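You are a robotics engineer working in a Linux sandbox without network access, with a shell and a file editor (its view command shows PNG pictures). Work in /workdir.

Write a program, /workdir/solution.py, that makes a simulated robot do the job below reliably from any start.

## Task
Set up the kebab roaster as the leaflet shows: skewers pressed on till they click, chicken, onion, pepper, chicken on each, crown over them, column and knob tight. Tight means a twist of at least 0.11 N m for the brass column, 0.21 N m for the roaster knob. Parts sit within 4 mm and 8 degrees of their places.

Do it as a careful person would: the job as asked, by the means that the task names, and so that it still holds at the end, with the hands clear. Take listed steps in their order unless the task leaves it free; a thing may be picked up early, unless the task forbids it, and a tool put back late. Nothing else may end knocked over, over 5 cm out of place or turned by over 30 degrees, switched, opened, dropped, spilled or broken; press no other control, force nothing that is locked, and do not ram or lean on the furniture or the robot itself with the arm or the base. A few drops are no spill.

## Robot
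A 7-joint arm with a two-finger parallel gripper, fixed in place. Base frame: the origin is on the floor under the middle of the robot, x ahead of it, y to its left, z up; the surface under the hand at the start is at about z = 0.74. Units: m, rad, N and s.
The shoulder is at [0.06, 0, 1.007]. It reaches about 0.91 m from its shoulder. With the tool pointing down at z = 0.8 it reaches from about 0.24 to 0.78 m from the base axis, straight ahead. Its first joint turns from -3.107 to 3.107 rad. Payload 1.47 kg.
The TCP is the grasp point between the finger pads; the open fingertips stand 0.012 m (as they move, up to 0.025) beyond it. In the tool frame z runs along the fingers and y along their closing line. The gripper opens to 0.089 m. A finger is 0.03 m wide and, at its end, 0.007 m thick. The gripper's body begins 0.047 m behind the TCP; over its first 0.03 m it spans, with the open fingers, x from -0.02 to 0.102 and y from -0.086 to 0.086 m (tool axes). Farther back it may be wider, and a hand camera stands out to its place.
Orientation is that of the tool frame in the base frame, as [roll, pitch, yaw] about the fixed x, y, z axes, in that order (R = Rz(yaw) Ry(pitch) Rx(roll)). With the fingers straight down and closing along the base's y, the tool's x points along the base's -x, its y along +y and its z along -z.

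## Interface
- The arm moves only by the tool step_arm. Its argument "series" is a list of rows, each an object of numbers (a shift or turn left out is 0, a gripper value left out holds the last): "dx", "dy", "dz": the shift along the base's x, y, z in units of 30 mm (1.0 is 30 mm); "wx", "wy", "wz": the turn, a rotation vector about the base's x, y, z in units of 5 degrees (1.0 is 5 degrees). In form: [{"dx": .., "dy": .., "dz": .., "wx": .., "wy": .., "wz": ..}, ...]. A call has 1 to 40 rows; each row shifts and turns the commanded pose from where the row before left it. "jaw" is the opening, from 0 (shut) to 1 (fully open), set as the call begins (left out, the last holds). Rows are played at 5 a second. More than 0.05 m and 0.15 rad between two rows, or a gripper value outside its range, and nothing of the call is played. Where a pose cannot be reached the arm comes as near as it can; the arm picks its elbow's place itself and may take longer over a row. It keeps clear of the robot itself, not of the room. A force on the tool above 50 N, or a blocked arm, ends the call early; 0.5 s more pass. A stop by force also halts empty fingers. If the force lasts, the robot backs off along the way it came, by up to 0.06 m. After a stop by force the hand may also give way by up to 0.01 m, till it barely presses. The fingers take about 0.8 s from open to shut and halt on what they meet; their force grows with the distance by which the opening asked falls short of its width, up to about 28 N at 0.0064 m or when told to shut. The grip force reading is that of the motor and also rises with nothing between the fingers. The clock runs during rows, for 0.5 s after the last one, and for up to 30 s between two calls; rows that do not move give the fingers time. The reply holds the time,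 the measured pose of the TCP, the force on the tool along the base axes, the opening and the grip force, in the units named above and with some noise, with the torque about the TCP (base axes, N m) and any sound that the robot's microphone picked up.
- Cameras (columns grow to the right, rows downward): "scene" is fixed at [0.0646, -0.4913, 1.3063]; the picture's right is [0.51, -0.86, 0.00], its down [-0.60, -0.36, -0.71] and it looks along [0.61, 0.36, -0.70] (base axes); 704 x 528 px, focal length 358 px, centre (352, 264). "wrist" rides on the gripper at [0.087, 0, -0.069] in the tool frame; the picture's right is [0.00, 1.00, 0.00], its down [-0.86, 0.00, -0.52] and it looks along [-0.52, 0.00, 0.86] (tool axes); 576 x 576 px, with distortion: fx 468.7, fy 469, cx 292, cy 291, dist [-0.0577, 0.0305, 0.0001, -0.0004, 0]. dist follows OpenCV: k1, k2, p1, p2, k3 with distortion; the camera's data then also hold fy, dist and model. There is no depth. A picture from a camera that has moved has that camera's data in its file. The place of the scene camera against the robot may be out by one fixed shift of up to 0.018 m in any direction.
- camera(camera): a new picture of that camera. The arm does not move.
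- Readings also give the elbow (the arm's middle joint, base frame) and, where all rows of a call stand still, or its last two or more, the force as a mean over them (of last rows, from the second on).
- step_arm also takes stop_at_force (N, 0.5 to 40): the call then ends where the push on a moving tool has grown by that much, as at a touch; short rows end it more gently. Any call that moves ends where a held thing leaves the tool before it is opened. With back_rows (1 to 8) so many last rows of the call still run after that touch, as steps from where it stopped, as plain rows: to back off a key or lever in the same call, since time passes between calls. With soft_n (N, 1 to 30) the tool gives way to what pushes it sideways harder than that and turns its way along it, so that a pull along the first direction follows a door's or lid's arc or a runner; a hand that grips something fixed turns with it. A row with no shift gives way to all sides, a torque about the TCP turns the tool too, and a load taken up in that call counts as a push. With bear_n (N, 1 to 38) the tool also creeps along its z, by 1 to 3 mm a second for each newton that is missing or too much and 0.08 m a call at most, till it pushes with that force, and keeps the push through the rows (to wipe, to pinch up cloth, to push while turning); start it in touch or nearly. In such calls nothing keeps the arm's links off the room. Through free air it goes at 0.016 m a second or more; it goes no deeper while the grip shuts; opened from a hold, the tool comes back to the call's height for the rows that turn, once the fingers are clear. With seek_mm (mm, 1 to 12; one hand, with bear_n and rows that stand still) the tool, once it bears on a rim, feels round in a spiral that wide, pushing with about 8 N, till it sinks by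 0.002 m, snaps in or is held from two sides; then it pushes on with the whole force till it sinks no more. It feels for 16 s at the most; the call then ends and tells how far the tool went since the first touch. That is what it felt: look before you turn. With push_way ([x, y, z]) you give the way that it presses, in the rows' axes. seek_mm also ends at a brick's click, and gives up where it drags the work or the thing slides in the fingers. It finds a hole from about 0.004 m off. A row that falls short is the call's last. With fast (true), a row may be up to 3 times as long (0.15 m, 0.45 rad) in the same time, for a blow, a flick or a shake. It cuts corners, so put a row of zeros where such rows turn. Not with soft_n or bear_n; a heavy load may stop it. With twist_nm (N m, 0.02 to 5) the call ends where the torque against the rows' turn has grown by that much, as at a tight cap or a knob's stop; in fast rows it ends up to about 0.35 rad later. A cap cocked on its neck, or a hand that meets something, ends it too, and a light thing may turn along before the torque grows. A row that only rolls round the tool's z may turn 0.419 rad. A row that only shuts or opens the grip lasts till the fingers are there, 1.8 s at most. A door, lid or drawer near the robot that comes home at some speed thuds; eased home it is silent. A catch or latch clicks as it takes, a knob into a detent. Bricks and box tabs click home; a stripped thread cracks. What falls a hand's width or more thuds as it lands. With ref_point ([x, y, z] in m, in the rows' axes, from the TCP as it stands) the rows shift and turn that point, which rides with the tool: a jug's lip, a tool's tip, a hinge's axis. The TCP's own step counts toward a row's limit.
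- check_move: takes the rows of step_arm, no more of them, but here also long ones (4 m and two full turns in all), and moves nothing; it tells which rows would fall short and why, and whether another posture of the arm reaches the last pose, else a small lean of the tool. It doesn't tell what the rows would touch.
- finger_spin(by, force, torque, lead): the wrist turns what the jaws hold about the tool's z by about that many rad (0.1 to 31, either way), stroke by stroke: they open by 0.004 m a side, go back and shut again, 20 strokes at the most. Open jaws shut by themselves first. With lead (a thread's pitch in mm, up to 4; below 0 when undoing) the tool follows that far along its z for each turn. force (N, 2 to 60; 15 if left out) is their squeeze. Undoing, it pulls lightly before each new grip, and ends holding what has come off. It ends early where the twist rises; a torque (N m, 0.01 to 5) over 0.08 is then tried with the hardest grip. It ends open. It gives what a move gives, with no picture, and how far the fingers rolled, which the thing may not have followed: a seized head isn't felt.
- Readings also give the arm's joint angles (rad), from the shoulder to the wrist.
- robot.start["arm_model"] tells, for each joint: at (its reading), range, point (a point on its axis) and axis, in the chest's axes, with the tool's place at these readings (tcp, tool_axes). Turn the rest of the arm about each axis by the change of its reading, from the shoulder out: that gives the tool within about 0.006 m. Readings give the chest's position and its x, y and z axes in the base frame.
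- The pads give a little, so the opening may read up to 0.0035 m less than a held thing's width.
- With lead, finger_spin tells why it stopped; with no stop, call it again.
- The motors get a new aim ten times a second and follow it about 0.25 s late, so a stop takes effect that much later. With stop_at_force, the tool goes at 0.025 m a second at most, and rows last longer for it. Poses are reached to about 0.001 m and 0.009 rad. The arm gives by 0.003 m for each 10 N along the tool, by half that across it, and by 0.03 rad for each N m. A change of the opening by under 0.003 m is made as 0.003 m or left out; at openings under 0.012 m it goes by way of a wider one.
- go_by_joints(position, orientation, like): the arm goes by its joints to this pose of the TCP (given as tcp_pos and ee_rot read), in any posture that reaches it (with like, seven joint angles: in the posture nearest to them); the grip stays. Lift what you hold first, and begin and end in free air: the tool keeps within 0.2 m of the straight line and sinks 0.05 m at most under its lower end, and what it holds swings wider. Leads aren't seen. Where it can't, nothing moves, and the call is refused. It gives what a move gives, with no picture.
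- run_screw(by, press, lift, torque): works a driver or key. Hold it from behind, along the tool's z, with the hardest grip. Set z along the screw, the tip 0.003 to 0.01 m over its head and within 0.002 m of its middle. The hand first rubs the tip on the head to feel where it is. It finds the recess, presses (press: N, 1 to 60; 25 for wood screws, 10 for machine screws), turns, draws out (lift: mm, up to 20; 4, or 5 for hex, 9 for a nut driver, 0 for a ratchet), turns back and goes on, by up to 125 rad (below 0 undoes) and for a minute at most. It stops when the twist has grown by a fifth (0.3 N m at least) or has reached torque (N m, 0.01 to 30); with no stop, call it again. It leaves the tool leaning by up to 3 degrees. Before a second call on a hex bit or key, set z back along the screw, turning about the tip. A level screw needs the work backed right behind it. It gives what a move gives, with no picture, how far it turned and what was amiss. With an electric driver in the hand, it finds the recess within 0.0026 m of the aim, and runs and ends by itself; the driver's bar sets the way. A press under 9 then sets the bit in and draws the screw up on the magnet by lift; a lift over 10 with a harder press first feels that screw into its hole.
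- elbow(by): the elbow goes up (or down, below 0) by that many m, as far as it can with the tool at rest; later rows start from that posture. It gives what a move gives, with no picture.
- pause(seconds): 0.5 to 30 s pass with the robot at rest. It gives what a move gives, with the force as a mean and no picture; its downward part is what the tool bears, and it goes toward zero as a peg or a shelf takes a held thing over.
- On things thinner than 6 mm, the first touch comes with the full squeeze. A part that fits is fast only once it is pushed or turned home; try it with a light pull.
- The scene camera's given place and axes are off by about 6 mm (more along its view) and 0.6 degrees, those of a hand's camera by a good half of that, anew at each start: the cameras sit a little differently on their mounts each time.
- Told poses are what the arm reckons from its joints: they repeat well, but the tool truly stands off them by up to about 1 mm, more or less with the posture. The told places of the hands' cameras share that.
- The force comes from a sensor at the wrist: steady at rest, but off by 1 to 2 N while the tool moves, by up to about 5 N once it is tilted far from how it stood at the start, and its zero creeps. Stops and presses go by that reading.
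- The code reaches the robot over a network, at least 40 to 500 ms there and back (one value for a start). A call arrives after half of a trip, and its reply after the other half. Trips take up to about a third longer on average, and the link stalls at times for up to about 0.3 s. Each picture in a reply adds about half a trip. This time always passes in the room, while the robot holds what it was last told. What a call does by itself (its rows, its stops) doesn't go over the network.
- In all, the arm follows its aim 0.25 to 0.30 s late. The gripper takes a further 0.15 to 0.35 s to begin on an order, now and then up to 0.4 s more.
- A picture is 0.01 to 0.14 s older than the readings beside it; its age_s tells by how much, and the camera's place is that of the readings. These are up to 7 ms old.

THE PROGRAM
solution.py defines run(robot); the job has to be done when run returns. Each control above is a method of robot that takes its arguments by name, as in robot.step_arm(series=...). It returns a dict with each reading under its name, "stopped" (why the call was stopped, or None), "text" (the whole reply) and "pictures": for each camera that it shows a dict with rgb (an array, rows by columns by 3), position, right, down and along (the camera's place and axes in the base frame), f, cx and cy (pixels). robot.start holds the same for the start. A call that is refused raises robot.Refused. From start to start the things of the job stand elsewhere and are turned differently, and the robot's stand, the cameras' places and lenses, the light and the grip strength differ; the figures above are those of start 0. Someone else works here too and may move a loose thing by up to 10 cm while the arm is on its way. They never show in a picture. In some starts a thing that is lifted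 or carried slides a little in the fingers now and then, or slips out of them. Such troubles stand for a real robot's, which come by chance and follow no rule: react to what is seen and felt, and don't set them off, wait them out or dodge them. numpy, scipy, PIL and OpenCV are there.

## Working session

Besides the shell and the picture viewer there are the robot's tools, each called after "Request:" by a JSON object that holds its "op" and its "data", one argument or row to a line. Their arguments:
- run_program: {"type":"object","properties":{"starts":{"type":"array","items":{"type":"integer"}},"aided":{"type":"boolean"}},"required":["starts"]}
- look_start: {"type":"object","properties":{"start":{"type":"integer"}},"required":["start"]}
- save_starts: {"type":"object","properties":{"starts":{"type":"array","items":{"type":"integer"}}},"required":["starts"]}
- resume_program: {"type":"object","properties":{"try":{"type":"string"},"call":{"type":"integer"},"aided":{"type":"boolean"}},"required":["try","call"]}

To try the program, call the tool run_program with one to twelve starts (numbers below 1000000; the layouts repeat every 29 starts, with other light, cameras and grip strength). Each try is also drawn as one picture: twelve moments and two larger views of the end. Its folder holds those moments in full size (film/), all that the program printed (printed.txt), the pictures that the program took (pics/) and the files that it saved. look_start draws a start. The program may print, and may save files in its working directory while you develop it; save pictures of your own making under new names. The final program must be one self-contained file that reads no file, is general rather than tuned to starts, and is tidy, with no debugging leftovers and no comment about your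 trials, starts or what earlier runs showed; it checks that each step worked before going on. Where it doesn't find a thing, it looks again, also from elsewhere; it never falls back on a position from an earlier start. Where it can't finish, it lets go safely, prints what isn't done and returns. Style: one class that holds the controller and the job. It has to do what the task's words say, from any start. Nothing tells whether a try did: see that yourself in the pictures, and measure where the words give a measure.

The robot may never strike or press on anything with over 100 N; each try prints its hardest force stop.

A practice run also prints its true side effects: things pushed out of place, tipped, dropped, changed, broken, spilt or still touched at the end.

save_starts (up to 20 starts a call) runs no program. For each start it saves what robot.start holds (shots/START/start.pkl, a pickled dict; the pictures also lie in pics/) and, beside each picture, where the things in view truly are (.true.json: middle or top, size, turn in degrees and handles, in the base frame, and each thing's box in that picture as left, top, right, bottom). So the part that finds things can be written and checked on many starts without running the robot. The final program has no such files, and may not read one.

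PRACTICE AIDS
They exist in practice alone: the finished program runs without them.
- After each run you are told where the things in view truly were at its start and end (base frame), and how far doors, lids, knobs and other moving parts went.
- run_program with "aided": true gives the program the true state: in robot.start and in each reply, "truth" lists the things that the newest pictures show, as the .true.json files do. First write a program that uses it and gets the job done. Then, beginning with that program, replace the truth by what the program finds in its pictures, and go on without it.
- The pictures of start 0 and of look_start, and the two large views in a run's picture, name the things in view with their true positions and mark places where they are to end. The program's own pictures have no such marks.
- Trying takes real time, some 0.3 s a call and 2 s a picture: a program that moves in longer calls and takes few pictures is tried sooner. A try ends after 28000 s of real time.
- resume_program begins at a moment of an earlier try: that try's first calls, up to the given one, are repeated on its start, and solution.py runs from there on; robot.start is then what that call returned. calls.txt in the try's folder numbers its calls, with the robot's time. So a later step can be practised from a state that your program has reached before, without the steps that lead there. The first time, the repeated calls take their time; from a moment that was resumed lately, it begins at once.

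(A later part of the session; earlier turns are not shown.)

```bash
cd /workdir && sed -n 374,660p src/c_job.py
```

```text
    def grasp(self, item, crowded=False):
        place, heading, pitch, gap = self.plan_grasp(item, crowded)
        self.travel(place + UP * 0.03, heading, pitch, gap)
        again = refine(item, [self.look()], [0.001, 0.001, 0], 0)
        print('   again', 1000 * (again.place - item.place)[:2], round(again.score, 2))  #DBG
        if again.score < min(FAINTLY_SEEN, 0.4 * item.score):
            if not self.in_pan(item):
                raise RuntimeError('it has been moved')
            again = item  # the roaster may hide it
        place = place + (again.place - item.place) / 2
        self.settle(place + UP * 0.03, heading, pitch, 0.0015)
        if self.lower(self.measured()[0][2] - place[2], 8, 0.005) > 0.004:
            self.blocked.append((place, hand(heading, pitch)))
            raise RuntimeError('the fingers met something')
        self.settle(place, heading, pitch, 0.0005 if item.shape in (COLUMN, KNOB) else 0.0012)
        self.close_on(item)
        place, axes = self.measured()
        self.held = between_pads(thing(item.shape, (again.place - place) @ axes, axes.T @ again.axes))
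        self.check_hold()

    def let_go(self):
        self.held = None
        self.set_gap(self.reading['finger_gap'] + 0.014)
        self.rise(0.03)

    def way_to_bay(self, item):
        return min((placed(self.pan, BAYS) - middle(item)) * [1, 1, 0], key=length)

    def drag(self, item, shift):
        """Slides a thing along under the shut fingertips."""
        top = at_height(middle(item), placed(item, item.shape.points)[:, 2].max())
        options = []
        for heading, pitch, ahead in product(np.radians(np.arange(0, 360, 15)), PITCHES[::2], (0, 0.008, 0.014)):
            axes = hand(heading, pitch)
            lowest = [0.015 * np.sign(pitch.round(3)), 0, fingertip(0)]
            options.append((pitch ** 2 + 50 * ahead, top + ahead * unit(shift) - axes @ lowest, heading, pitch, 0.0))
        place, heading, pitch, gap = self.choose(options, 0.03, np.linspace(0, shift, 3))
        self.travel(place + UP * 0.008, heading, pitch, gap)
        self.lower(0.02, 3)
        self.follow([(self.place + shift, heading, pitch)], step=0.003, rest=0, bear_n=4, push_way=[0, 0, -1])
        self.take_measured_pose()
        self.rise(0.03)
        return moved(item, shift)

    def lift(self):
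        if not self.rise(0.03, 0.005, stop_at_force=7):
            self.let_go()
            raise RuntimeError('something holds it down')

    def leave_edge(self):
        """Brings a load in from the table's front edge before it goes up high, where there is room."""
        inward = max(0.08 - BOARD_HALF[0] - (self.load().place - self.board.place) @ self.board.axes[:, 0], 0)
        place = self.place + inward * (self.board.axes[:, 0] + 0.5 * UP)
        points = self.obstacles()
        tall = points[points[:, 2] > placed(self.load(), self.held.shape.points)[:, 2].min() + 0.018]
        if inward and length((tall - (place + self.place) / 2)[:, :2]).min() > 0.15:
            self.follow([(at + UP * 0.025, self.heading, self.pitch) for at in (self.place, place)], step=0.025, rest=0)

    def upright_pitch(self):
        """The hand's pitch at which the held thing stands upright."""
        return np.arctan2(-self.held.axes[0, 2], -self.held.axes[2, 2])

    def well_held(self):
        """Whether the held thing can go to its place as it sits in the hand."""
        if self.held.shape in POSTS:
            return -0.5 < self.upright_pitch() < 0.75
        centred = self.held.shape is CROWN or abs(middle(self.held)[0]) < 0.010
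        return centred and abs(self.held.axes[1, 2]) < 0.12 and abs(self.upright_pitch()) < 0.55

    def set_down(self):
        """Puts the held thing on a free spot of the board: upright, or on its side if the hand cannot tip so far."""
        pitch, kind = self.upright_pitch(), self.held.shape
        reach = kind.radius
        if beyond_pitches(pitch) > (0.05 if kind in POSTS else 0.55):
            pitch, reach = pitch - np.sign(pitch) * np.pi / 2, max(reach, kind.height / 2)
        spots = grid(self.board.place, BOARD_HALF - reach - 0.03, 0.03, compass(self.board.axes[:, 0])).reshape(-1, 3)
        taken = np.concatenate([cloud(item) for item in self.loose + [self.pan]])
        free = np.array([min(length((taken - spot)[:, :2]).min(), length(spot - self.pan.place) - BOWL.radius) for spot in spots])
        costs = 40 * np.maximum(reach + 0.06 - free, 0) + 3 * np.abs(length((spots - SHOULDER)[:, :2]) - 0.47)
        options, gap = [], self.reading['finger_gap'] + 0.014
        for i in np.argsort(costs)[:12]:
            for heading in np.radians(np.arange(0, 360, 20)):
                for share in (1.0, 0.85, 0.7):
                    tipped = share * np.clip(pitch, PITCHES[0], PITCHES[-1])
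                    axes = hand(heading, tipped)
                    body = placed(self.held, kind.points) @ axes.T
                    place = spots[i] - at_height(axes @ middle(self.held), body[:, 2].min())
                    place[2] += max(0.002 - self.ground_gap(place, axes, gap), 0)
                    top_inward = max(-(axes @ self.held.axes[:, 2]) @ level(bearing(place)), 0)
                    options.append((costs[i] + 8 * abs(tipped - pitch) + top_inward, place, heading, tipped, gap))
        place, heading, pitch, _ = self.choose(options, 0.03)
        self.travel(place + UP * 0.015, heading, pitch)
        self.lower(0.016, 4, 0.003)
        item = self.load()
        self.let_go()
        return item

    def fetch(self, kind, attempt):
        """Takes a thing of a kind so that it can be held upright; turns it over on the board where needed."""
        item = max((other for other in self.loose if other.shape is kind),
                   key=lambda other: other.score + (other.score > SEEN and self.in_pan(other)))
        drags = 2 * (kind in (*FOOD, KNOB))
        for _ in range(6):
            item = self.examine(item, attempt)
            listed = min((other for other in self.loose if other.shape is kind), key=lambda other: length(middle(other) - middle(item)))
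            self.loose = [other for other in self.loose if other is not listed]
            if drags and self.in_pan(item) and length(self.way_to_bay(item)) > 0.008:
                item, drags = self.drag(item, self.way_to_bay(item)), drags - 1
            else:
                self.grasp(item, crowded=attempt > 0)
                self.lift()
                self.leave_edge()
                if self.well_held():
                    return self.watch_load(self.look())
                item = self.set_down()
            self.loose.append(item)
        raise RuntimeError('it could not be turned upright')

    def pose_for(self, point, heading):
        """The hand pose that has the held thing upright on a point of the pan's frame."""
        pitch = self.upright_pitch()
        return placed(self.pan, point) - hand(heading, pitch) @ self.held.place, heading, pitch

    def crown_heading(self, near):
        """The nearest heading at which the crown's rings are over the skewers."""
        arm = hand(near, self.upright_pitch()) @ self.held.axes @ PEGS[0]
        return near + wrap(compass(self.pan.axes @ PEGS[0]) - compass(arm), 2 * np.pi / 3)

    def line_up(self, top, depth):
        """Carries the held thing over the top of a peg, rod or stud and looks at both; gives the heading."""
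        kind = self.held.shape
        for _ in range(3):
            headings = [self.crown_heading(h) for h in (0, 2.1, 4.2)] if kind is CROWN else np.radians(np.arange(0, 360, 10))
            inward = compass(-self.pan.axes @ top)
            options = [(6 * length(top[:2]) * abs(wrap(heading - inward)), *self.pose_for(top - UP * depth, heading),
                        kind.width + 0.014) for heading in headings]
            heading = self.choose(options, depth + 0.04)[1]
            self.travel(*self.pose_for(top + UP * 0.04, heading))
            view = self.look()
            self.watch_load(view)
            if self.track_pan([without(view, [self.load()])]) and abs(self.upright_pitch() - self.pitch) < 0.1:
                return self.crown_heading(heading) if kind is CROWN else heading
        raise RuntimeError('it could not be lined up')

    def slide_on(self, top, depth):
        """Lowers the held thing over a peg, rod or stud, trying a little to each side if it lands on the end.

        Gives the way by which it stays short of the depth.
        """
        heading = self.line_up(top, depth)
        stride, above, entry, enough = (0.0025, 0.008, 0.024, 0.014) if self.held.shape in FOOD else (0.0011, 0.005, 0.012, 0.0045)
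        for ahead, aside in ((0, 0), (1, 0), (-1, 0), (2, 0), (-2, 0), (0, 1), (0, -1)):
            place, heading, pitch = self.pose_for(top + UP * above, heading)
            place = place + stride * (ahead * level(heading) + aside * level(heading + np.pi / 2))
            self.settle(place, heading, pitch, 0.4 * stride)
            left = self.lower(above + entry, 4)
            if left > entry - enough:
                left = self.lower(left, 7)
            if left < entry - enough:
                return self.lower(left + depth - entry, 7, 0.005 if depth > 0.03 else 0.002) if depth > entry else left
            self.rise(above + entry - left + 0.002)
        raise RuntimeError('it would not go on')

    def seen_at(self, kind, seat, tolerance):
        """The thing that pictures show at a seat, or no more than so far over it; None if they show none."""
        views = []
        for side in (0.3, -0.6, 1.1):
            target = placed(self.pan, seat * [0.5, 0.5, 0.7] + UP * kind.height / 2)
            heading = compass(-self.pan.axes @ seat) if length(seat[:2]) else bearing(target) + np.pi
            views.append(self.look_from(target, 0.3, heading + side, 0.3))
            if not self.track_pan(views[-1:]):
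                continue
            place = placed(self.pan, seat)
            guesses = [best_shift(thing(kind, place + UP * 0.008, axes), views, (0, 0, 0.012), 0.002) for axes in yaws(kind, 0.002)]
            found = best(refine(guess, views, [0.0003, 0.0003, 0.003], [0, 0, 0.2]) for guess in best(guesses, 3))
            print('   CONFIRM', kind.name, (1000 * (found.place - place)).round(1), round(found.score, 2))  #DBG
            if found.score > SEEN and abs(found.place[2] - place[2]) < tolerance:
                return found
        return None

    def grip_upright(self, kind, seat):
        """Takes a grip from straight above on a thing that is on its peg or stud, unless the hand has one."""
        if self.held and (abs(self.pitch) > 0.02 or abs(self.held.place[0]) > 0.0018):
            self.let_go()
        if not self.held:
            item = self.seen_at(kind, seat, 0.02)
            if not item:
                raise RuntimeError('it did not stay on')
            self.grasp(item)

    # ---- the steps

    def put_on(self, kind, seat):
        if kind in FOOD:
            tip = SEAT + SKEWER.height
            self.slide_on(at_height(seat, tip), min(self.held.place[2] + PALM, tip - seat[2]) - 0.006)
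            self.let_go()
        elif kind is CROWN:
            if self.slide_on(UP * STUD_TOP, STUD_TOP - seat[2]) > 0.012:
                raise RuntimeError('its rings did not go over the skewers')
            self.let_go()
        else:
            self.slide_on(at_height(seat, STUD_TOP if kind is KNOB else PEG_TOP), 0.012)

    def screw_tight(self, torque):
        self.held = None
        for _ in range(6):
            self.reading = self.robot.finger_spin(by=31, lead=1, torque=torque)
            self.take_measured_pose()
            if 'torque asked' in (self.reading['stopped'] or ''):
                return
        raise RuntimeError('it did not come tight')

    def press_home(self):
        """Pushes in short steps until the click. Under load the arm gives outward, which is made up for."""
        aim = self.measured()[0]
        push = -0.003 * (UP + 0.4 * level(bearing(aim)))
        for _ in range(14):
            self.follow([(self.place + push + (aim - self.measured()[0]) * [0.7, 0.7, 0], self.heading, self.pitch)])
            clicked = 'heard' in self.reading
            if clicked or self.reading['ft_force'][2] > 38:
                break
        home = self.measured()[0]
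        self.follow([(home + UP * (0 if clicked else 0.004), self.heading, self.pitch)], step=0.01)
        if not clicked and self.measured()[0][2] > home[2] + 0.002:
            raise RuntimeError('it did not click, and it yields to a light pull')

    def make_fast(self, kind, seat):
        self.grip_upright(kind, seat)
        if kind is SKEWER:
            self.press_home()
        else:
            self.screw_tight(KNOB_TORQUE if kind is KNOB else COLUMN_TORQUE)
        self.let_go()

    def free_hand(self):
        if self.held:
            self.lift()
            self.set_down()
        elif self.place[2] < self.clear_height():
            self.rise(0.03)

    def mount_part(self, kind, seat):
        """One step of the leaflet, in several attempts if need be; False if all of them fail."""
        brought = False
        for attempt in range(7):
            try:
                if attempt:
                    self.free_hand()
                if not (brought and self.seen_at(kind, seat, 0.02)):
                    if attempt or not self.pan:
                        self.take_stock(attempt)
                    self.fetch(kind, attempt)
                    brought = True
                    self.put_on(kind, seat)
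                if kind in (COLUMN, SKEWER, KNOB):
                    self.make_fast(kind, seat)
                if not self.seen_at(kind, seat, 0.0035):
                    raise RuntimeError('it is not seen in its place')
                self.mounted.append(thing(kind, seat))
                self.pan.shape = roaster_shape(self.mounted)
                return True
            except (RuntimeError, self.robot.Refused) as setback:
                print(f'Setback with the {kind.name}: {setback}.')
        return False

    def run(self):
        steps = recipe()
        while steps and self.mount_part(*steps[0]):
            steps.pop(0)
        if steps:
            print('Not done: ' + ', '.join(kind.name for kind, _ in steps) + '.')
        try:
            self.free_hand()
        except (RuntimeError, self.robot.Refused) as setback:
            print(f'The part in the hand could not be put down: {setback}.')
        self.tidy_posture()


def run(robot):
    KebabRoaster(robot).run()
```

```bash
cd /workdir && cat src/b_arm.py
```

```text
# ---------------------------------------------------------------- arm and hand
# A hand pose is a place, a heading (the way that the hand camera looks)
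# and a pitch (how far the fingers tip toward that heading); the closing line stays level.

SHOULDER = np.array([0.06, 0.0, 1.007])
UPPER_ARM, UPPER_BEND = np.hypot(0.0525, 0.293), np.arctan2(0.0525, 0.293)
FOREARM, FOREARM_BEND = np.hypot(0.0775, 0.3425), np.arctan2(-0.0775, 0.3425)
WRIST_BACK, WRIST_ASIDE = 0.247, 0.076
MAX_STRETCH = 0.641
FULL_GAP = 0.0887
PALM = 0.047
CAMERA_PLACE = np.array([0.087, 0.0, -0.069])
CAMERA_LEAN = 0.543
CLEAR_Z = BOARD_Z + 0.165
WALL = 0.6  # to the left of the board's middle
PITCHES = np.arange(-20, 15) * 0.05


def hand(heading, pitch):
    heading, pitch = np.broadcast_arrays(np.asarray(heading, float), np.asarray(pitch, float))
    y = level(heading + np.pi / 2)
    z = level(heading) * np.sin(pitch)[..., None] - UP * np.cos(pitch)[..., None]
    return np.stack([np.cross(y, z), y, z], -1)


def posture(place, axes):
    """The joint angles with the elbow up, and the distance from the shoulder to the wrist."""
    x, z = axes[..., 0], axes[..., 2]
    flange = place - WRIST_BACK * z - SHOULDER
    forearm = unit(flange)
    for _ in range(12):
        aside = unit(forearm - dot(forearm, z)[..., None] * z)
        wrist = flange - WRIST_ASIDE * aside
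        stretch = np.linalg.norm(wrist, axis=-1)
        swing = np.arctan2(wrist[..., 1], wrist[..., 0])
        slope = np.arccos(wrist[..., 2] / stretch)
        upper, fore = (np.arccos(np.clip((a * a + stretch ** 2 - b * b) / (2 * a * stretch), -1, 1))
                       for a, b in ((UPPER_ARM, FOREARM), (FOREARM, UPPER_ARM)))
        lift, bend = slope - upper - UPPER_BEND, slope + fore - FOREARM_BEND
        forearm = level(swing) * np.sin(bend)[..., None] + UP * np.cos(bend)[..., None]
    hinge, plane = np.cross(aside, z), level(swing + np.pi / 2)
    twist = np.arctan2(dot(np.cross(plane, hinge), forearm), dot(plane, hinge))
    flex = np.arctan2(dot(forearm, aside), dot(forearm, z))
    roll = np.arctan2(dot(np.cross(aside, x), z), dot(aside, x))
    return np.stack([swing, lift, 0 * lift, bend - lift, twist, flex, roll], -1), stretch


def strain(place, axes):
    """How awkward a pose is for the arm: 0 when easy, infinite when out of reach."""
    joints, stretch = posture(place, axes)
    elbow, twist, flex, roll = joints[..., 3], np.abs(joints[..., 4]), joints[..., 5], np.abs(joints[..., 6])
    able = (stretch < MAX_STRETCH) & (elbow < 3.12) & (twist < 1.5) & (flex > 0.2) & (roll < 2.9)
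    cost = 3 * np.maximum(roll - 2.3, 0) + 5 * np.maximum(0.45 - flex, 0) + np.maximum(twist - 0.8, 0)
    return np.where(able, cost, np.inf)


def within_reach(place, axes):
    """The places, drawn in toward the shoulder as far as the arm needs."""
    for _ in range(4):
        excess = np.maximum(posture(place, axes)[1] - MAX_STRETCH, 0)
        place = place - excess[..., None] * unit((place - SHOULDER) * [1, 1, 0])
    return place


def beyond_pitches(pitch):
    """By how much a pitch is more than the hand can take near the board."""
    return abs(pitch - np.clip(pitch, PITCHES[0], PITCHES[-1]))


def bearing(place):
    return np.arctan2(place[..., 1] - SHOULDER[1], place[..., 0] - SHOULDER[0])


def fingertip(gap):
    """How far the fingertips stand beyond the TCP at an opening."""
    return np.sqrt(0.055 ** 2 - (0.0355 - (FULL_GAP - gap) / 2) ** 2) - 0.030


def hand_boxes(gap):
    """The hand's half on the side of +y as boxes (low and high corner) in the tool frame."""
    y, tip = gap / 2, fingertip(gap)
    return np.array([[[-0.015, y, tip - 0.016], [0.015, y + 0.007, tip]],
                     [[-0.015, y, tip - 0.060], [0.015, y + 0.013, tip - 0.016]],
                     [[-0.015, y, tip - 0.075], [0.015, y + 0.024, tip - 0.040]],
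                     [[-0.010, y, -0.090], [0.010, y + 0.044, tip - 0.060]],
                     [[-0.020, 0, -0.077], [0.020, 0.054, -PALM]],
                     [[-0.034, 0, -0.150], [0.034, 0.054, -0.075]],
                     [[-0.057, 0, -0.125], [-0.030, 0.018, -0.078]],
                     [[0.066, 0, -0.110], [0.104, 0.022, -0.062]],
                     [[-0.050, 0, -0.300], [0.050, 0.050, -0.150]]])


def corners(boxes):
    pick = np.array([[i, j, k] for i in (0, 1) for j in (0, 1) for k in (0, 1)])
    half = boxes[:, pick, np.arange(3)]
    return np.concatenate([half, half * [1, -1, 1]])


def clearance(place, axes, gap, points):
    """The least distance between the hand, on its way straight down to a pose, and some points."""
    points = points[length((points - place)[:, :2]) < 0.25]
    local = (np.concatenate([points - UP * above for above in (0, 0.015, 0.03)]) - place) @ axes
    local[:, 1] = np.abs(local[:, 1])
    return min(length(np.maximum(np.maximum(low - local, local - high), 0)).min(initial=1) for low, high in hand_boxes(gap))


def off_the_walls(board, places, axes):
    """The places, drawn back as far as the hand needs to pass the wall on the left and the leaflet behind."""
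    points = places[:, None] + corners(hand_boxes(FULL_GAP)).reshape(-1, 3) @ axes.swapaxes(1, 2)
    back, left, height = np.moveaxis((points - board.place) @ board.axes, -1, 0)
    excess = np.stack([back - 0.21 - 0.57 * height, left - (WALL - 0.02)], -1).max(1)
    return places - np.maximum(excess, 0) @ board.axes[:, :2].T


def width_across(item, heading):
    """How wide a thing is between the fingers."""
    if item.shape in FOOD:
        return np.ptp(placed(item, item.shape.points) @ level(heading + np.pi / 2))
    askew = np.arcsin(abs(item.axes[:, 2] @ level(heading + np.pi / 2)))
    return item.shape.width / np.cos(askew) + 0.035 * np.tan(askew)


def between_pads(held):
    """A thing, in the tool frame, as the closing fingers leave it: in the middle, and a post squared up."""
    held = moved(held, [0, -middle(held)[1], 0])
    axis = held.axes[:, 2]
    return moved(held, spin=np.cross(axis, unit(axis * [1, 0, 1]))) if held.shape in (*POSTS, KNOB) else held


def grips(item, crowded):
    """The ways to take a thing, as points between the pads with a heading and a cost each.

    For a crowded place there are more of them: askew, and off the thing's middle.
    """
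    kind, axis = item.shape, item.axes[:, 2]
    if kind is CROWN:
        return [(placed(item, share * end + UP * 0.005), compass(item.axes @ end) + back, back + 10 * (share - 0.49))
                for end in PEGS for back in (0, np.pi) for share in (0.49, 0.6)[:1 + crowded]]
    if axis[2] > 0.7:
        height = {'column': 0.096, 'skewer': 0.078, 'knob': 0.019}.get(kind.name, kind.height / 2)
    else:
        height = 0.065 if kind in POSTS else kind.height / 2
    if abs(axis[2]) < 0.98:
        headings, offs = compass(axis) + np.array([0, np.pi]), np.arange(-3, 4) * 0.12
    else:
        count = max(kind.sides, 4) if kind.sides else 36
        headings = compass(item.axes[:, 0]) + np.arange(count) * 2 * np.pi / count
        offs = np.arange(-4, 5) * 0.16 if crowded and count == 4 else [0]
    ways = []
    for heading, off, slide in product(headings, offs, (0, -0.6, 0.6, -1, 1) if crowded else [0]):
        if kind in POSTS:
            point = placed(item, UP * np.clip(height + 0.045 * slide, 0.02 + COLLAR * (kind is SKEWER), 0.105))
        else:
            point = placed(item, UP * height) + slide * 0.007 * level(heading + off)
        ways.append((point, heading + off, 6 * abs(off) + 3 * abs(slide)))
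    return ways
```

```bash
cd /workdir && sed -n 1,350p src/a_head.py
```

```text
"""Sets up the kebab roaster: column, skewers, four layers of food, crown and knob.

Every part has a shape model, whose edges are matched to pictures of the hand camera: where it lies,
while it is held, and once it is in its place.
"""
from itertools import product
from types import SimpleNamespace as Item

import cv2
import numpy as np
from scipy.spatial import ConvexHull
from scipy.spatial.transform import Rotation

# ---------------------------------------------------------------- geometry

UP = np.array([0.0, 0.0, 1.0])


def turn(vector):
    return Rotation.from_rotvec(vector).as_matrix()


def turn_between(start, end):
    return Rotation.from_matrix(end @ start.T).as_rotvec()


def length(vector):
    return np.linalg.norm(vector, axis=-1)


def unit(vector):
    return vector / (length(vector)[..., None] + 1e-12)


def dot(a, b):
    return (a * b).sum(-1)


def level(angle):
    """The level unit vector of each compass angle."""
    angle = np.asarray(angle, float)
    return np.stack([np.cos(angle), np.sin(angle), np.zeros_like(angle)], -1)


def compass(vector):
    return np.arctan2(vector[..., 1], vector[..., 0])


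def wrap(angle, period=2 * np.pi):
    return (angle + period / 2) % period - period / 2


def at_height(point, z):
    return np.array([point[0], point[1], z])


def tilt(axes):
    return np.arccos(np.clip(axes[..., 2, 2], -1, 1))


def upright(axes):
    """The axes after the shortest turn that makes their z point up."""
    return turn(unit(np.cross(axes[:, 2] + 1e-9, UP)) * tilt(axes)) @ axes


def grid(centre, half, step, yaw=0.0):
    """A level grid of points round a centre; its first index runs along the yaw."""
    a, b = (np.arange(-round(h / step), round(h / step) + 1) * step for h in np.broadcast_to(half, 2))
    return centre + a[:, None, None] * level(yaw) + b[None, :, None] * level(yaw + np.pi / 2)


# ---------------------------------------------------------------- shapes
# A shape's origin is the middle of its underside. It is made of convex parts, whose outlines show in
# a picture, and of lines, which are sharp edges on it.

BOARD_Z = 0.754
TABLE_Z = 0.739
BOARD_HALF = np.array([0.180, 0.415])
PAN_FLOOR, SEAT, PEG_TOP = 0.0045, 0.0056, 0.020
COLLAR, SHOULDER_OF_COLUMN = 0.0168, 0.116
PEGS = 0.065 * level(np.radians([90, 210, 330]))


def ring(radius, z, at=0.0, count=32):
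    return at + UP * z + radius * level(np.linspace(0, 2 * np.pi, count + 1))


def solid(*points):
    hull = ConvexHull(np.concatenate(points))
    return Item(points=hull.points[hull.vertices], planes=np.unique(hull.equations.round(6), axis=0))


def lathe(*profile, at=0.0, count=20):
    return solid(*(ring(radius, z, at, count) for radius, z in profile))


def bar(start, end, half_width, half_height, count=8):
    side = unit(np.cross(UP, end - start))
    section = level((np.arange(count) + 0.5) * 2 * np.pi / count) / np.cos(np.pi / count)
    section = section[:, :1] * side * half_width + section[:, 1:2] * UP * half_height
    return solid(start + section, end + section)


def shape(name, parts, lines, width, sides, colour=None, slack=0.0, screens=()):
    """width is what the jaws close on, sides the order of the symmetry (0 when round), slack how far
    the true outline strays from the model's; screens are further parts whose outlines are not used."""
    bodies = parts + list(screens)
    points = np.concatenate([body.points for body in bodies] + lines)
    return Item(name=name, parts=parts, bodies=bodies, lines=lines, width=width, sides=sides, colour=colour,
                slack=slack, points=points, height=points[:, 2].max(), radius=length(points[:, :2]).max(), cloud=None)


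def food_shape(name, size, squareness, rounding, sides):
    outline, half = ring(1.0, 0.0, count=24), np.array(size) / 2
    outline /= (np.abs(outline) ** squareness).sum(1, keepdims=True) ** (1 / squareness)
    layers = [outline * (half - rounding * (1 - np.cos(angle))) + UP * (half + side * (half - rounding * (1 - np.sin(angle))))
              for side in (-1, 1) for angle in np.radians([0, 45, 90])]
    holes = [ring(0.004, 0.0), ring(0.004, size[2])]
    return shape(name, [solid(*layers)], holes * 3, size[1], sides, name, 0.001)


def pan_shape():
    wire = np.array([[0.113, 0.030, 0.0195], [0.137, 0.030, 0.0195], [0.144, 0.023, 0.0195]])
    wire = np.concatenate([wire, wire[::-1] * [1, -1, 1]])
    handles = [bar(a * [side, 1, 1], b * [side, 1, 1], 0.0023, 0.0023)
               for side in (-1, 1) for a, b in zip(wire, wire[1:])]
    pegs = [lathe((0.003, PAN_FLOOR), (0.003, 0.016), (0.0015, 0.019), at=at, count=12) for at in PEGS]
    stud = lathe((0.003, PAN_FLOOR), (0.003, 0.019), count=12)
    lines = [ring(0.1155, 0.022, count=120), ring(0.1042, PAN_FLOOR, count=120)]
    return shape('pan', handles + 3 * pegs + [stud], lines, 0.0, 1)


def crown_shape():
    parts = [lathe((0.013, 0), (0.013, 0.010))]
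    lines = 3 * [ring(0.0034, 0.010)]
    for end in PEGS:
        way = compass(end)
        parts += [lathe((0.0105, 0), (0.0105, 0.010), at=end), bar(UP * 0.005, end + UP * 0.005, 0.006, 0.005, 4)]
        lines += [ring(0.0047, 0.010, end), UP * 0.010 + np.concatenate([
            0.013 * level(way + np.linspace(-np.pi / 3, -0.48, 4)), end + 0.0105 * level(way + np.linspace(-2.53, 2.53, 24)),
            0.013 * level(way + np.linspace(0.48, np.pi / 3, 4))])]
    return shape('crown', [], lines, 0.012, 3, screens=parts)


def board_shape():
    outline = np.array([[1, 1, 0], [-1, 1, 0], [-1, -1, 0], [1, -1, 0], [1, 1, 0]]) * [*BOARD_HALF, 0]
    return shape('board', [], [outline], 0.0, 2, screens=[solid(outline, outline + UP * (TABLE_Z - BOARD_Z))])


def leaflet_shape():
    outline = np.array([[0, 1, 0], [0, -1, 0], [1, -1, 1], [1, 1, 1], [0, 1, 0]]) * [0.152, 0.21, 0.265]
    kind = shape('leaflet', [], [outline], 0.0, 1, screens=[solid(outline, outline * [1, 1, 0])])
    kind.cloud = np.linspace(np.linspace(outline[0], outline[1], 30), np.linspace(outline[3], outline[2], 30), 22).reshape(-1, 3)
    return kind


LEAFLET = leaflet_shape()
PAN = pan_shape()
BOWL = shape('bowl', [], PAN.lines, 0.0, 0)
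CROWN = crown_shape()
BOARD = board_shape()
COLUMN = shape('column', [lathe((0.010, 0), (0.010, 0.116), count=6), lathe((0.003, 0.116), (0.003, 0.139))],
               [ring(0.010, 0.116, count=6)], 0.018, 6, 'brass')
SKEWER = shape('skewer', [lathe((0.012, 0), (0.012, COLLAR)), lathe((0.0035, COLLAR), (0.0035, 0.128), (0.0015, 0.135))],
               [ring(0.012, COLLAR)], 0.007, 0)
KNOB = shape('knob', [lathe((0.011, 0.0048), (0.0155, 0.009), (0.0155, 0.0257), (0.008, 0.0275)), lathe((0.011, 0), (0.011, 0.0048))],
             [ring(0.0155, 0.0257), ring(0.011, 0)] + 3 * [ring(0.003, 0)], 0.031, 0, 'black')
CHICKEN = food_shape('chicken', (0.041, 0.0385, 0.022), 3.5, 0.0045, 2)
ONION = food_shape('onion', (0.0435, 0.0435, 0.013), 2, 0.001, 0)
PEPPER = food_shape('pepper', (0.0373, 0.0373, 0.011), 6, 0.004, 4)
STUD = shape('stud', COLUMN.parts[1:], [], 0.0, 0)
HOLE = shape('hole', [], [ring(0.004, 0.0)], 0.0, 0)
FOOD = (CHICKEN, ONION, PEPPER)
POSTS = (COLUMN, SKEWER)


def thing(kind, place, axes=np.eye(3), score=0.0):
    return Item(shape=kind, place=np.array(place, float), axes=axes, score=score)


def placed(item, points):
    return item.place + points @ item.axes.T


def middle(item):
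    return placed(item, UP * item.shape.height / 2)


def moved(item, shift=0.0, spin=(0, 0, 0)):
    """A copy that is shifted, and turned about its middle."""
    axes = turn(spin) @ item.axes
    return thing(item.shape, middle(item) + shift - axes[:, 2] * item.shape.height / 2, axes, item.score)


def cloud(item):
    """Points a few millimetres apart that fill a thing."""
    kind = item.shape
    if kind.cloud is None:
        points = [np.linspace(a, b, 2 + int(length(b - a) / 0.005)) for line in kind.lines for a, b in zip(line, line[1:])]
        for body in kind.bodies:
            for z in np.arange(body.points[:, 2].max(), body.points[:, 2].min(), -0.006):
                cut = np.minimum(body.points, [1, 1, z])
                points += [cut, (cut + at_height(cut.mean(0), z)) / 2]
        points = np.concatenate(points)
        kind.cloud = points[np.unique(np.round(points / 0.004), axis=0, return_index=True)[1]]
    return placed(item, kind.cloud)


def roaster_shape(mounted):
    """The pan with things on it. Those that may be turned any way only serve as screens."""
    parts, lines, screens = list(PAN.parts), list(PAN.lines), []
    for item in mounted:
        kind = item.shape
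        if kind in FOOD:
            screens.append(lathe((kind.radius + 0.002, 0), (kind.radius + 0.002, kind.height + 0.002), at=item.place))
            continue
        bodies = [solid(placed(item, body.points)) for body in kind.bodies]
        if kind is COLUMN:
            screens.append(lathe((0.011, 0), (0.011, SHOULDER_OF_COLUMN), at=item.place))
            parts += 3 * bodies[1:]
        else:
            (parts if kind.parts else screens).extend(bodies)
            lines += [placed(item, line) for line in kind.lines]
    return shape('pan', parts, lines, 0.0, 1, screens=screens)


def hidden(points, eye, part):
    """Which points a convex part hides from an eye."""
    normals, offsets = part.planes[:, :3], part.planes[:, 3] + 0.0002
    outside, rate = points @ normals.T + offsets, (eye - points) @ normals.T + 1e-12
    crossing = -outside / rate
    return np.where(rate < 0, crossing, 0).max(1, initial=0) < np.where(rate > 0, crossing, 1).min(1, initial=1)


# ---------------------------------------------------------------- pictures

# Logs of red and of blue over green, less those of the board.
COLOURS = {'board': [(0.0, 0.0), (0.1, -0.08)], 'grey': [(0.21, -0.12)], 'onion': [(0.25, -0.28)],
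           'wood': [(0.40, -0.43), (0.48, -0.52), (0.60, -0.68)], 'chicken': [(0.47, -0.34), (0.60, -0.46), (0.75, -0.62)],
           'pepper': [(-0.30, -1.0), (-0.12, -0.55)], 'brass': [(0.33, -1.1), (0.28, -0.75)]}


def make_view(picture):
    left, _, right = np.linalg.svd(np.array([picture['right'], picture['down'], picture['along']]).T)
    view = Item(rgb=np.ascontiguousarray(picture['rgb'], np.uint8), told_axes=left @ right,
                told_place=np.array(picture['position'], float),
                focal=np.array([picture['f'], picture.get('fy', picture['f'])], float),
                centre=np.array([picture['cx'], picture['cy']], float),
                dist=np.array(picture.get('dist', np.zeros(5)), float), maps={})
    view.valid = np.ones(view.rgb.shape[:2], np.float32)
    soft = cv2.GaussianBlur(np.sqrt(np.float32(view.rgb) + 10), (0, 0), 0.8)
    view.slope = np.concatenate([cv2.Sobel(soft, -1, 1, 0), cv2.Sobel(soft, -1, 0, 1)], -1) / 8
    view.grain = 2 * np.median(length(view.slope)) + 0.05
    return remount(view, np.zeros(6))


def remount(view, mount):
    """Corrects the camera's pose by a shift and a turn in its own axes."""
    view.place = view.told_place + view.told_axes @ mount[:3]
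    view.axes = view.told_axes @ turn(mount[3:])
    return view


def project(view, points):
    local = (points - view.place) @ view.axes
    depth = np.maximum(local[..., 2], 1e-3)
    x, y = np.clip(local[..., 0] / depth, -3, 3), np.clip(local[..., 1] / depth, -3, 3)
    k1, k2, p1, p2, k3 = view.dist
    r2 = np.minimum(x * x + y * y, 1.5)
    gain = 1 + r2 * (k1 + r2 * (k2 + r2 * k3))
    return np.stack([x * gain + 2 * p1 * x * y + p2 * (r2 + 2 * x * x),
                     y * gain + 2 * p2 * x * y + p1 * (r2 + 2 * y * y)], -1) * view.focal + view.centre


def sample(image, pixels):
    """The image's values at any array of pixel places; zero outside."""
    flat = pixels.reshape(-1, 2).astype(np.float32)
    count, width = len(flat), 256
    flat = np.concatenate([flat, np.zeros((width - count % width, 2), np.float32)]).reshape(-1, width, 2)
    values = cv2.remap(image, flat, None, cv2.INTER_LINEAR)
    return values.reshape((-1,) + image.shape[2:])[:count].reshape(pixels.shape[:-1] + image.shape[2:])


def masked(view, point_sets):
    """A copy of a view in which what lies behind some convex bodies does not count."""
    cover = np.zeros(view.valid.shape, np.uint8)
    for points in point_sets:
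        cv2.fillConvexPoly(cover, cv2.convexHull(project(view, points).astype(np.int32)), 1)
    return Item(**{**vars(view), 'maps': {}, 'valid': view.valid * (1 - cv2.dilate(cover, np.ones((11, 11))))})


def without(view, items):
    return masked(view, [placed(item, body.points) for item in items for body in item.shape.bodies])


def pixel_size(view, point):
    return length(point - view.place) / view.focal[0]


def tint(rgb):
    logs = np.log(np.float32(rgb) + 8)
    return logs[..., ::2] - logs[..., 1:2]


def colour_map(view, name):
    """How far each pixel has the named colour, from 0 to 1."""
    if name not in view.maps:
        rgb = cv2.GaussianBlur(np.float32(view.rgb), (0, 0), 1.2)
        red, blue = np.moveaxis(tint(rgb) - view.board_tint, -1, 0)
        apart = {key: np.min([np.hypot(red - r - blue + b, 2.5 * (red - r + blue - b)) for r, b in tints], 0)
                 for key, tints in COLOURS.items()}
        nearest = np.min(list(apart.values()), 0)
        for key in COLOURS:
            view.maps[key] = np.clip(1 - (apart[key] - nearest) / 0.05, 0, 1).astype(np.float32) * view.valid
        light = rgb.max(-1)
        dark = np.clip((0.7 - light / np.percentile(light, 70)) / 0.2, 0, 1)
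        view.maps['black'] = dark * view.maps['grey']
    return view.maps[name]


def edge_map(view, blur):
    """The way that edges run at each pixel, as the cosine and sine of twice their angle, and its validity."""
    if blur not in view.maps:
        for stale in [key for key in view.maps if isinstance(key, int)][:-1]:
            del view.maps[stale]
        across, down = view.slope[..., :3], view.slope[..., 3:]
        a, b, c = dot(across, across), dot(down, down), dot(across, down)
        energy = np.maximum(a + b, 1.3 * cv2.GaussianBlur(a + b, (0, 0), 2.5)) + (1.5 * view.grain) ** 2
        field = np.stack([a - b, 2 * c], -1) * (view.valid / energy)[..., None]
        if blur:
            field = cv2.GaussianBlur(field, (0, 0), blur) * np.hypot(1, blur / 1.8)
        view.maps[blur] = np.dstack([field, view.valid]).astype(np.float32)
    return view.maps[blur]


def edges_of(item, view, spacing):
    """Points on the edges that a view shows of a thing, in its own axes, about so many pixels apart."""
    kind = item.shape
    paths = list(kind.lines)
    for part in kind.parts:
        pixels = project(view, placed(item, part.points)).astype(np.float32)
        order = cv2.convexHull(pixels, returnPoints=False).ravel()
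        paths.append(part.points[np.append(order, order[0])])
    starts = np.concatenate([path[:-1] for path in paths])
    steps = np.concatenate([np.diff(path, axis=0) for path in paths])
    eye = (view.place - item.place) @ item.axes
    spans = length(np.cross(steps, unit(eye - starts))) / length(eye - starts) * view.focal[0] + 1e-9
    ends = np.cumsum(spans)
    marks = np.arange(0, ends[-1], spacing)
    index = np.searchsorted(ends, marks)
```

```bash
cd /workdir && sed -n 350,690p src/a_head.py
```

```text
    index = np.searchsorted(ends, marks)
    points = starts[index] + steps[index] * (1 - (ends[index] - marks) / spans[index])[:, None]
    for body in kind.bodies:
        shown = ~hidden(points, eye, body)
        points, index = points[shown], index[shown]
    pixels = project(view, placed(item, points))
    along = unit(project(view, placed(item, points + 1e-4 * unit(steps[index]))) - pixels)
    return Item(points=points, pixels=pixels, normals=along[:, ::-1] * [1, -1],
                outline=index >= sum(len(line) - 1 for line in kind.lines))


def match(item, views, shifts=np.zeros((1, 3)), blur=0.0):
    """How well the views show a thing at each of some shifts, from about 0 to 1."""
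    total, shares = np.zeros(len(shifts)), [np.zeros(len(shifts))]
    centre = middle(item)
    for view in views:
        reach = (length(shifts).max() + max(item.shape.radius, item.shape.height)) / pixel_size(view, centre)
        if (np.abs(project(view, centre) - view.centre) > view.centre + 1.5 * reach).any():
            continue
        soft = int(round(blur / pixel_size(view, centre)))
        edges = edges_of(item, view, 3 + soft)
        if not len(edges.points):
            continue
        points = placed(item, edges.points)
        rates = np.stack([project(view, points + 1e-3 * axis) - edges.pixels for axis in np.eye(3)]) / 1e-3
        offsets = np.tensordot(shifts, rates, 1).astype(np.float32)
        field = sample(edge_map(view, soft), edges.pixels + offsets)
        x, y = edges.normals.T
        ways = np.stack([x * x - y * y, 2 * x * y], 1)
        weight = 1 / (1 + 0.9 * ways @ ways.mean(0))  # so that long straight edges do not outvote the rest
        weight /= weight.sum()
        score = dot(field[..., :2], ways) @ weight
        if item.shape.colour and edges.outline.any():
            rim = edges.points[edges.outline]
            inset = min(item.shape.radius, item.shape.height / 2)
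            core = UP * np.clip(rim[:, 2:], inset, item.shape.height - inset)
            inner, outer = (sample(colour_map(view, item.shape.colour), offsets[:, edges.outline]
                                   + project(view, placed(item, core + (rim - core) * k))) for k in (0.7, 1.3))
            score = (score + np.average(inner - outer, 1, weight[edges.outline])) / 2
        total += score
        shares.append(field[..., 2] @ weight)
    enough = 0.3 if item.shape.radius > 0.1 else 0.9
    return total / (0.2 + np.sum(shares, 0)) * np.minimum(np.max(shares, 0) / enough, 1)


def nearest_edges(item, view, reach):
    """The edges of a thing, each with its distance in pixels to the picture's edge and a weight."""
    edges = edges_of(item, view, 3)
    slack = edges.outline * item.shape.slack / pixel_size(view, middle(item))
    reach = np.hypot(reach, 1.5 * slack)[:, None]
    steps = np.arange(-np.ceil(reach.max(initial=1)) - 1, np.ceil(reach.max(initial=1)) + 2)
    pixels = edges.pixels[:, None] + steps[:, None] * edges.normals[:, None]
    slope = sample(view.slope, pixels)
    x, y = edges.normals.T[:, :, None, None]
    across = length(slope[..., :3] * x + slope[..., 3:] * y)
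    along = length(slope[..., :3] * y - slope[..., 3:] * x)
    before, here, after = across[:, :-2], across[:, 1:-1], across[:, 2:]
    clear = np.maximum(here - 1.5 * along[:, 1:-1], 0) * (here >= before) * (here > after)
    peak = (np.sqrt(clear) * np.exp(-(steps[1:-1] / reach) ** 2)).argmax(1)
    before, here, after, clear = (a[np.arange(len(peak)), peak] for a in (before, here, after, clear))
    edges.distance = steps[peak + 1] + (after - before) / (2 * (2 * here - before - after) + 1e-9) * (clear > 0)
    edges.valid = sample(view.valid, pixels).min(1, initial=1) > 0.99
    edges.weight = edges.valid * clear ** 2 / (clear ** 2 + (2 * view.grain) ** 2)
    edges.scatter = np.hypot(0.5, slack)
    return edges


def refine(item, views, shift, spin, reaches=(5, 3, 2, 2), mount=None):
    """Fits a thing's pose to the pictures' edges.

    shift and spin say how far it may be out along and about each base axis. A mount that is given is
    fitted too, and the views are corrected by it.
    """
    freedom = np.concatenate([np.broadcast_to(shift, 3), np.broadcast_to(spin, 3), np.zeros(6)])
    change = np.zeros(12)
    if mount is not None:
        freedom[6:], change[6:] = [0.004] * 3 + [0.007] * 3, mount
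    free = np.flatnonzero(freedom)

    def pixels_at(values, view, points):
        if mount is not None:
            remount(view, values[6:])
        return project(view, placed(moved(item, values[:3], values[3:6]), points))

    for reach in reaches:
        rates, found = [], []
        for view in views:
            edges = nearest_edges(moved(item, change[:3], change[3:6]), view, reach)
            rates.append(np.stack([dot(pixels_at(change + 1e-5 * np.eye(12)[i], view, edges.points) - edges.pixels,
                                       edges.normals) / 1e-5 for i in free], 1))
            found.append([edges.distance, edges.weight, np.hypot(edges.scatter, (reach - 2) / 3)])
        rates, (distance, weight, scatter) = np.concatenate(rates), np.concatenate(found, 1)
        step, stiffness = np.zeros(len(free)), 4 / freedom[free] ** 2
        for widening in (4, 2, 1, 1, 1):
            trust = weight / (scatter ** 2 + ((distance - rates @ step) / widening) ** 2)
            step = np.linalg.solve((rates.T * trust) @ rates + np.diag(stiffness),
                                   (rates.T * trust) @ distance - stiffness * change[free])
        change[free] += step
        if mount is not None:
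            mount[:] = change[6:]
            for view in views:
                remount(view, mount)
    result = moved(item, change[:3], change[3:6])
    result.score = match(result, views, blur=0.6 * item.shape.slack)[0]
    return result


def best_of(item, views, shifts, blur):
    """The thing at the one of some shifts that matches best."""
    scores = match(item, views, shifts, blur)
    return thing(item.shape, item.place + shifts[scores.argmax()], item.axes, scores.max())


def best_shift(item, views, half, step):
    """The thing at the shift that matches best, up to so far along each axis."""
    shifts = step * np.stack(np.meshgrid(*(np.arange(-round(h / step), round(h / step) + 1) for h in half)), -1).reshape(-1, 3)
    return best_of(item, views, shifts, 0.6 * step)


def best(items, count=None):
    ranked = sorted(items, key=lambda item: -item.score)
    return ranked[:count] if count else ranked[0]


def yaws(kind, step):
    """Turns about the upright that move the shape's outermost point by about a step each."""
    if not kind.sides:
        return [np.eye(3)]
    period = 2 * np.pi / kind.sides
    return [turn(UP * yaw) for yaw in np.linspace(0, period, int(np.ceil(period * kind.radius / step)), endpoint=False)]


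def beside(board, places):
    """How far places are beyond the board's edge."""
    return (np.abs((places - board.place) @ board.axes)[..., :2] - BOARD_HALF).max(-1)


def on_table(board, places):
    """Which places are near the board and not beyond the table's front edge."""
    return (beside(board, places) < 0.13) & ((places - board.place) @ board.axes[:, 0] > -BOARD_HALF[0] - 0.02)


def support(board, place):
    """The point of the board or of the table under a place."""
    return at_height(place, BOARD_Z if beside(board, place) < 0 else TABLE_Z)


def search(kind, views, board, near, reach):
    """The likeliest things of a kind that stand on and round the board, within reach of a place; the best first."""
    cells = grid(near, reach, 0.08).reshape(-1, 3)
    cells = cells[on_table(board, cells) | on_table(board, cells + 0.05 * board.axes[:, 0])]
    guesses = [thing(kind, support(board, cell), axes) for cell in [near, *cells]
               for axes in yaws(kind, 0.02 if kind.colour else 0.008)]
    shifts = grid(np.zeros(3), 0.04, 0.004).reshape(-1, 3)
    scores = np.array([match(guess, views, shifts, 0.0024) for guess in guesses])
    middles = np.array([middle(guess) + shifts for guess in guesses])
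    found = []
    for _ in range(12):
        i, j = np.unravel_index(scores.argmax(), scores.shape)
        found.append(refine(moved(guesses[i], shifts[j]), views, 0.005, 0.1, (4, 2)))
        scores[length((middles - middles[i, j])[..., :2]) < 0.03] = -1
    return best(found, 12)


def straight_edges(view, least):
    """The lines of sight to the two ends of each straight edge of at least so many pixels."""
    edges = np.uint8(length(edge_map(view, 0)[..., :2]) > 0.7)
    ends = cv2.HoughLinesP(edges, 1, np.pi / 360, int(0.7 * least), minLineLength=least, maxLineGap=4)
    if ends is None:
        return []
    lens = np.array([[view.focal[0], 0, view.centre[0]], [0, view.focal[1], view.centre[1]], [0, 0, 1]])
    sights = cv2.undistortPoints(ends.reshape(-1, 1, 2).astype(float), lens, view.dist).reshape(-1, 2, 2)
    return np.concatenate([sights, np.ones_like(sights[..., :1])], -1) @ view.axes.T


def can_rest(a, b, board, pan):
    """Whether a post can lie through two points. Only the roaster is there to lean on."""
    centre, (low, high) = (a + b) / 2, sorted([a[2], b[2]])
    ceiling = BOARD_Z + np.interp(length((centre - pan.place)[:2]), [0.07, 0.12, 0.22], [0.15, 0.07, 0.035])
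    return TABLE_Z - 0.01 < low < BOARD_Z + 0.04 and high < ceiling and on_table(board, centre)


def search_fallen(kind, views, board, pan, near, reach):
    """The likeliest posts that lie or lean along some straight edge, within reach of a place; the best first."""
    rim, skirt = (placed(board, line) for line in (BOARD.lines[0], BOARD.lines[0] * [1.1, 1, 1] + UP * (TABLE_Z - BOARD_Z)))
    views = [masked(view, np.stack([rim[1:], rim[:-1], skirt[1:], skirt[:-1]], 1)) for view in views]
    heights = BOARD_Z + np.array([-0.010, -0.002, 0.005, 0.012, 0.02, 0.028, 0.037, 0.048, 0.06, 0.075, 0.095, 0.12])
    slides, guesses = grid(np.zeros(3), (0.045, 0.5 * kind.width), 0.003).reshape(-1, 3)[:, :2], []
    for view in views:
        for sights in straight_edges(view, 0.04 / pixel_size(view, near)):
            across, along = unit(np.cross(*sights)), []
            ends = (view.place + np.outer((heights - view.place[2]) / min(sight[2], -0.01), sight) for sight in sights)
            for a, b in product(*ends):
                centre = (a + b) / 2
                if length(b - a) < 0.15 and length(centre - near) < reach and can_rest(a, b, board, pan):
                    for axis in unit(np.array([b - a, a - b])):
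                        guess = thing(kind, centre - axis * kind.height / 2, np.stack([across, np.cross(axis, across), axis], 1))
                        along.append(best_of(guess, views, slides @ [axis, across], 0.0018))
            guesses += best(along, 2)
    found = best((refine(guess, views, 0.006, 0.2, (6, 4, 3, 2)) for guess in best(guesses, 40)), 40)
    found = [item for item in found if can_rest(item.place, placed(item, UP * kind.height), board, pan)]
    return [item for i, item in enumerate(found) if all(length(middle(item) - middle(other)) > 0.06 for other in found[:i])]


def fit_standing(item, views, board):
    """The thing as it would stand upright near where it was seen."""
    place = support(board, middle(item))
    guesses = [best_shift(thing(item.shape, place, axes), views, (0.012, 0.012, 0), 0.002) for axes in yaws(item.shape, 0.004)]
    return best(refine(guess, views, [0.004, 0.004, 0], [0, 0, 0.3]) for guess in best(guesses, 2))


def bore_shade(item, views):
    """How much darker the bore in a thing's underside is than the face round it, in the views that would show it."""
    shades = [0.0]
    for view in views:
        if unit(view.place - item.place) @ item.axes[:, 2] < -0.4:
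            bore, face = (sample(view.rgb, project(view, placed(item, ring(radius, 0)))).mean() for radius in (0.0012, 0.007))
            shades.append((face - bore) / (face + 1))
    return max(shades)


def right_way_round(column, views):
    """The column with its stud and its bore at the ends where the views show them."""
    other = moved(column, column.axes[:, 2] * (SHOULDER_OF_COLUMN - COLUMN.height), column.axes[:, 0] * np.pi)
    return max(column, other, key=lambda item: match(thing(STUD, item.place, item.axes), views, blur=0.0006)[0]
               + 0.3 * bore_shade(item, views))


def fit_leaning(item, views):
    """The thing in whatever way it leans or lies near where it was seen."""
    kind = item.shape
    if kind in POSTS:
        groups = [[item.axes @ axes] for axes in yaws(kind, 0.003)]
    elif kind is CROWN:
        groups = [[item.axes]] + [[turn(level(way) * 0.19) @ upright(item.axes)] for way in np.arange(8) * np.pi / 4]
    else:
        groups = [[turn(level(way) * lean) @ axes for axes in yaws(kind, 0.012)
                   for way in np.linspace(0, 2 * np.pi, int(18 * np.sin(lean)) + 1, endpoint=False)]
                  for lean in np.radians(np.arange(0, 181 if kind is KNOB else 91, 18))]
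    found = []
    for group in groups:
        guesses = [best_shift(moved(item, spin=turn_between(item.axes, axes)), views, (0.009, 0.009, 0.012), 0.003) for axes in group]
        found += [refine(guess, views, 0.006, 0.5, (7, 5, 3, 2, 2)) for guess in best(guesses, 3)]
    if kind is KNOB:
        for knob in found:
            knob.score += 0.2 * (bore_shade(knob, views) > 0.65)
    return right_way_round(best(found), views) if kind is COLUMN else best(found)


def fit_shifted(held, view):
    """A held thing, in the tool frame, after the least shift that explains a picture."""
    top = placed(held, UP * held.shape.height)
    sight = unit((held.place if held.shape in POSTS else top) - view.place)
    shifts = grid(np.zeros(3), (0.009, 0.003), 0.0005).reshape(-1, 3) @ [[sight[2], 0, -sight[0]], [0, 1, 0], sight]
    scores = match(held, [view], shifts, 0.0005) - 8 * length(shifts)
    if held.shape in FOOD:
        scores += match(thing(HOLE, top, held.axes), [view], shifts, 0.0003)
    found = refine(moved(held, shifts[scores.argmax()]), [view], 0.0003, (0.004, 0.001, 0.03), (4, 3, 2))
    return moved(found, -sight * ((found.place - held.place) @ sight))


def fit_swung(held, view):
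    """A held thing, in the tool frame, wherever it has slid or swung to between the pads."""
    pads, guesses = UP * 0.012, []
    for swing in np.arange(-8, 9) * 0.04:
        axes = turn([0, swing, 0])
        guesses.append(best_shift(thing(held.shape, pads + axes @ (held.place - pads), axes @ held.axes),
                                  [view], (0.006, 0.002, 0.006), 0.002))
    return best(refine(guess, [view], 0.001, 0.02, (9, 6, 3, 2)) for guess in best(guesses, 6))


def fit_pan(kind, views, place, half):
    """The pan with whatever is on it, turned any way, within so far of a place."""
    cells = grid(place, half - 0.021, 0.05).reshape(-1, 3)
    bowl = best(best_shift(thing(BOWL, cell), views, (0.026, 0.026, 0), 0.004) for cell in cells)
    bowl = refine(bowl, views, [0.01, 0.01, 0], 0, (7, 4, 2))
    guesses = [best_shift(thing(kind, bowl.place, axes), views[-3:], (0, 0, 0), 0.003) for axes in yaws(kind, 0.006)]
    return best(refine(guess, views, [0.002, 0.002, 0], [0, 0, 0.05]) for guess in best(guesses, 8))


def fit_mount(far, close, place):
    """How the camera sits off its told pose, from far and close pictures of the empty pan; and the pan.

    The pan's score is that of the close picture that fits worst.
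    """
    seen = [refine(best_shift(thing(BOWL, place), [view], (0.04, 0.04, 0), 0.003), [view], 0.01, 0, (9, 6, 4, 2)).place
            for view in close]
    rates = np.concatenate([np.hstack([np.eye(3)[:, :2], -view.axes]) for view in close])
    solved = np.linalg.lstsq(rates, np.ravel(seen - UP * BOARD_Z), rcond=None)[0]
    mount = np.append(solved[2:], np.zeros(3))
    views = [remount(view, mount) for view in far + close]
    pan = fit_pan(PAN, views, at_height(solved, BOARD_Z), 0.025)
    pan = refine(pan, views, [0.002, 0.002, 0], [0, 0, 0.05], (7, 5, 4, 3, 3, 2, 2, 2, 2), mount)
    pan.score = min(match(pan, [view])[0] for view in close)
    return mount, pan


def blue_votes(views):
    """For each view, how far its pixels are among the bluest, from -1 to 1, whatever the light's colour."""
    pictures = np.array([cv2.GaussianBlur(np.float32(view.rgb), (0, 0), 2) for view in views])
    blueness = (pictures[..., 2] - pictures[..., 0]) / (pictures[..., 2] + pictures[..., 0] + 20)
    votes = np.clip((blueness - np.percentile(blueness, 97.5) + 0.1) / 0.03, -1, 1)
    return np.float32(votes * [view.valid for view in views])


def find_board(views):
    """The blue rectangle with a border that is not blue, to about a centimetre."""
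    step, found, votes = 0.006, [], blue_votes(views)
    inner = tuple(int(2 * h / step) | 1 for h in BOARD_HALF[::-1])
    outer = tuple(n + 12 for n in inner)
    for yaw in np.radians(np.arange(-90, 90, 1.5)):
        points = grid(UP * BOARD_Z, 1.15, step, yaw)
        plan = np.clip(sum(sample(vote, project(v, points)) for v, vote in zip(views, votes)), -1, 1)
        inside, whole = (cv2.boxFilter(plan, -1, size, normalize=False) for size in (inner, outer))
        score = inside / np.prod(inner) - (whole - inside) / (np.prod(outer) - np.prod(inner))
        score[length(points[..., :2]) > 0.85] = -2
        cell = np.unravel_index(score.argmax(), score.shape)
        away = yaw if points[cell] @ level(yaw) > 0 else yaw + np.pi
        found.append(thing(BOARD, points[cell], turn(UP * away), score[cell]))
    return best(found)


def find_leaflet(views, board):
    """The leaflet, which stands behind the board."""
    for view in views:
        view.maps.clear()
    views = [without(view, [board]) for view in views]
    guesses = [thing(LEAFLET, place, turn(UP * yaw) @ board.axes) for yaw in np.arange(-8, 9) * 0.03
               for place in placed(board, np.array([[0.25, side, TABLE_Z - BOARD_Z] for side in np.arange(-4, 5) * 0.06]))]
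    guesses = best((best_shift(guess, views, (0.048, 0.048, 0), 0.006) for guess in guesses), 6)
    return best(refine(guess, views, [0.01, 0.01, 0], [0, 0, 0.05]) for guess in guesses)


def tint_of_board(views, board):
    points = grid(board.place, BOARD_HALF - 0.02, 0.005, compass(board.axes[:, 0]))
    pixels = [project(view, points) for view in views]
    return np.median(np.concatenate([tint(sample(v.rgb, p))[sample(v.valid, p) > 0.99] for v, p in zip(views, pixels)]), 0)
```

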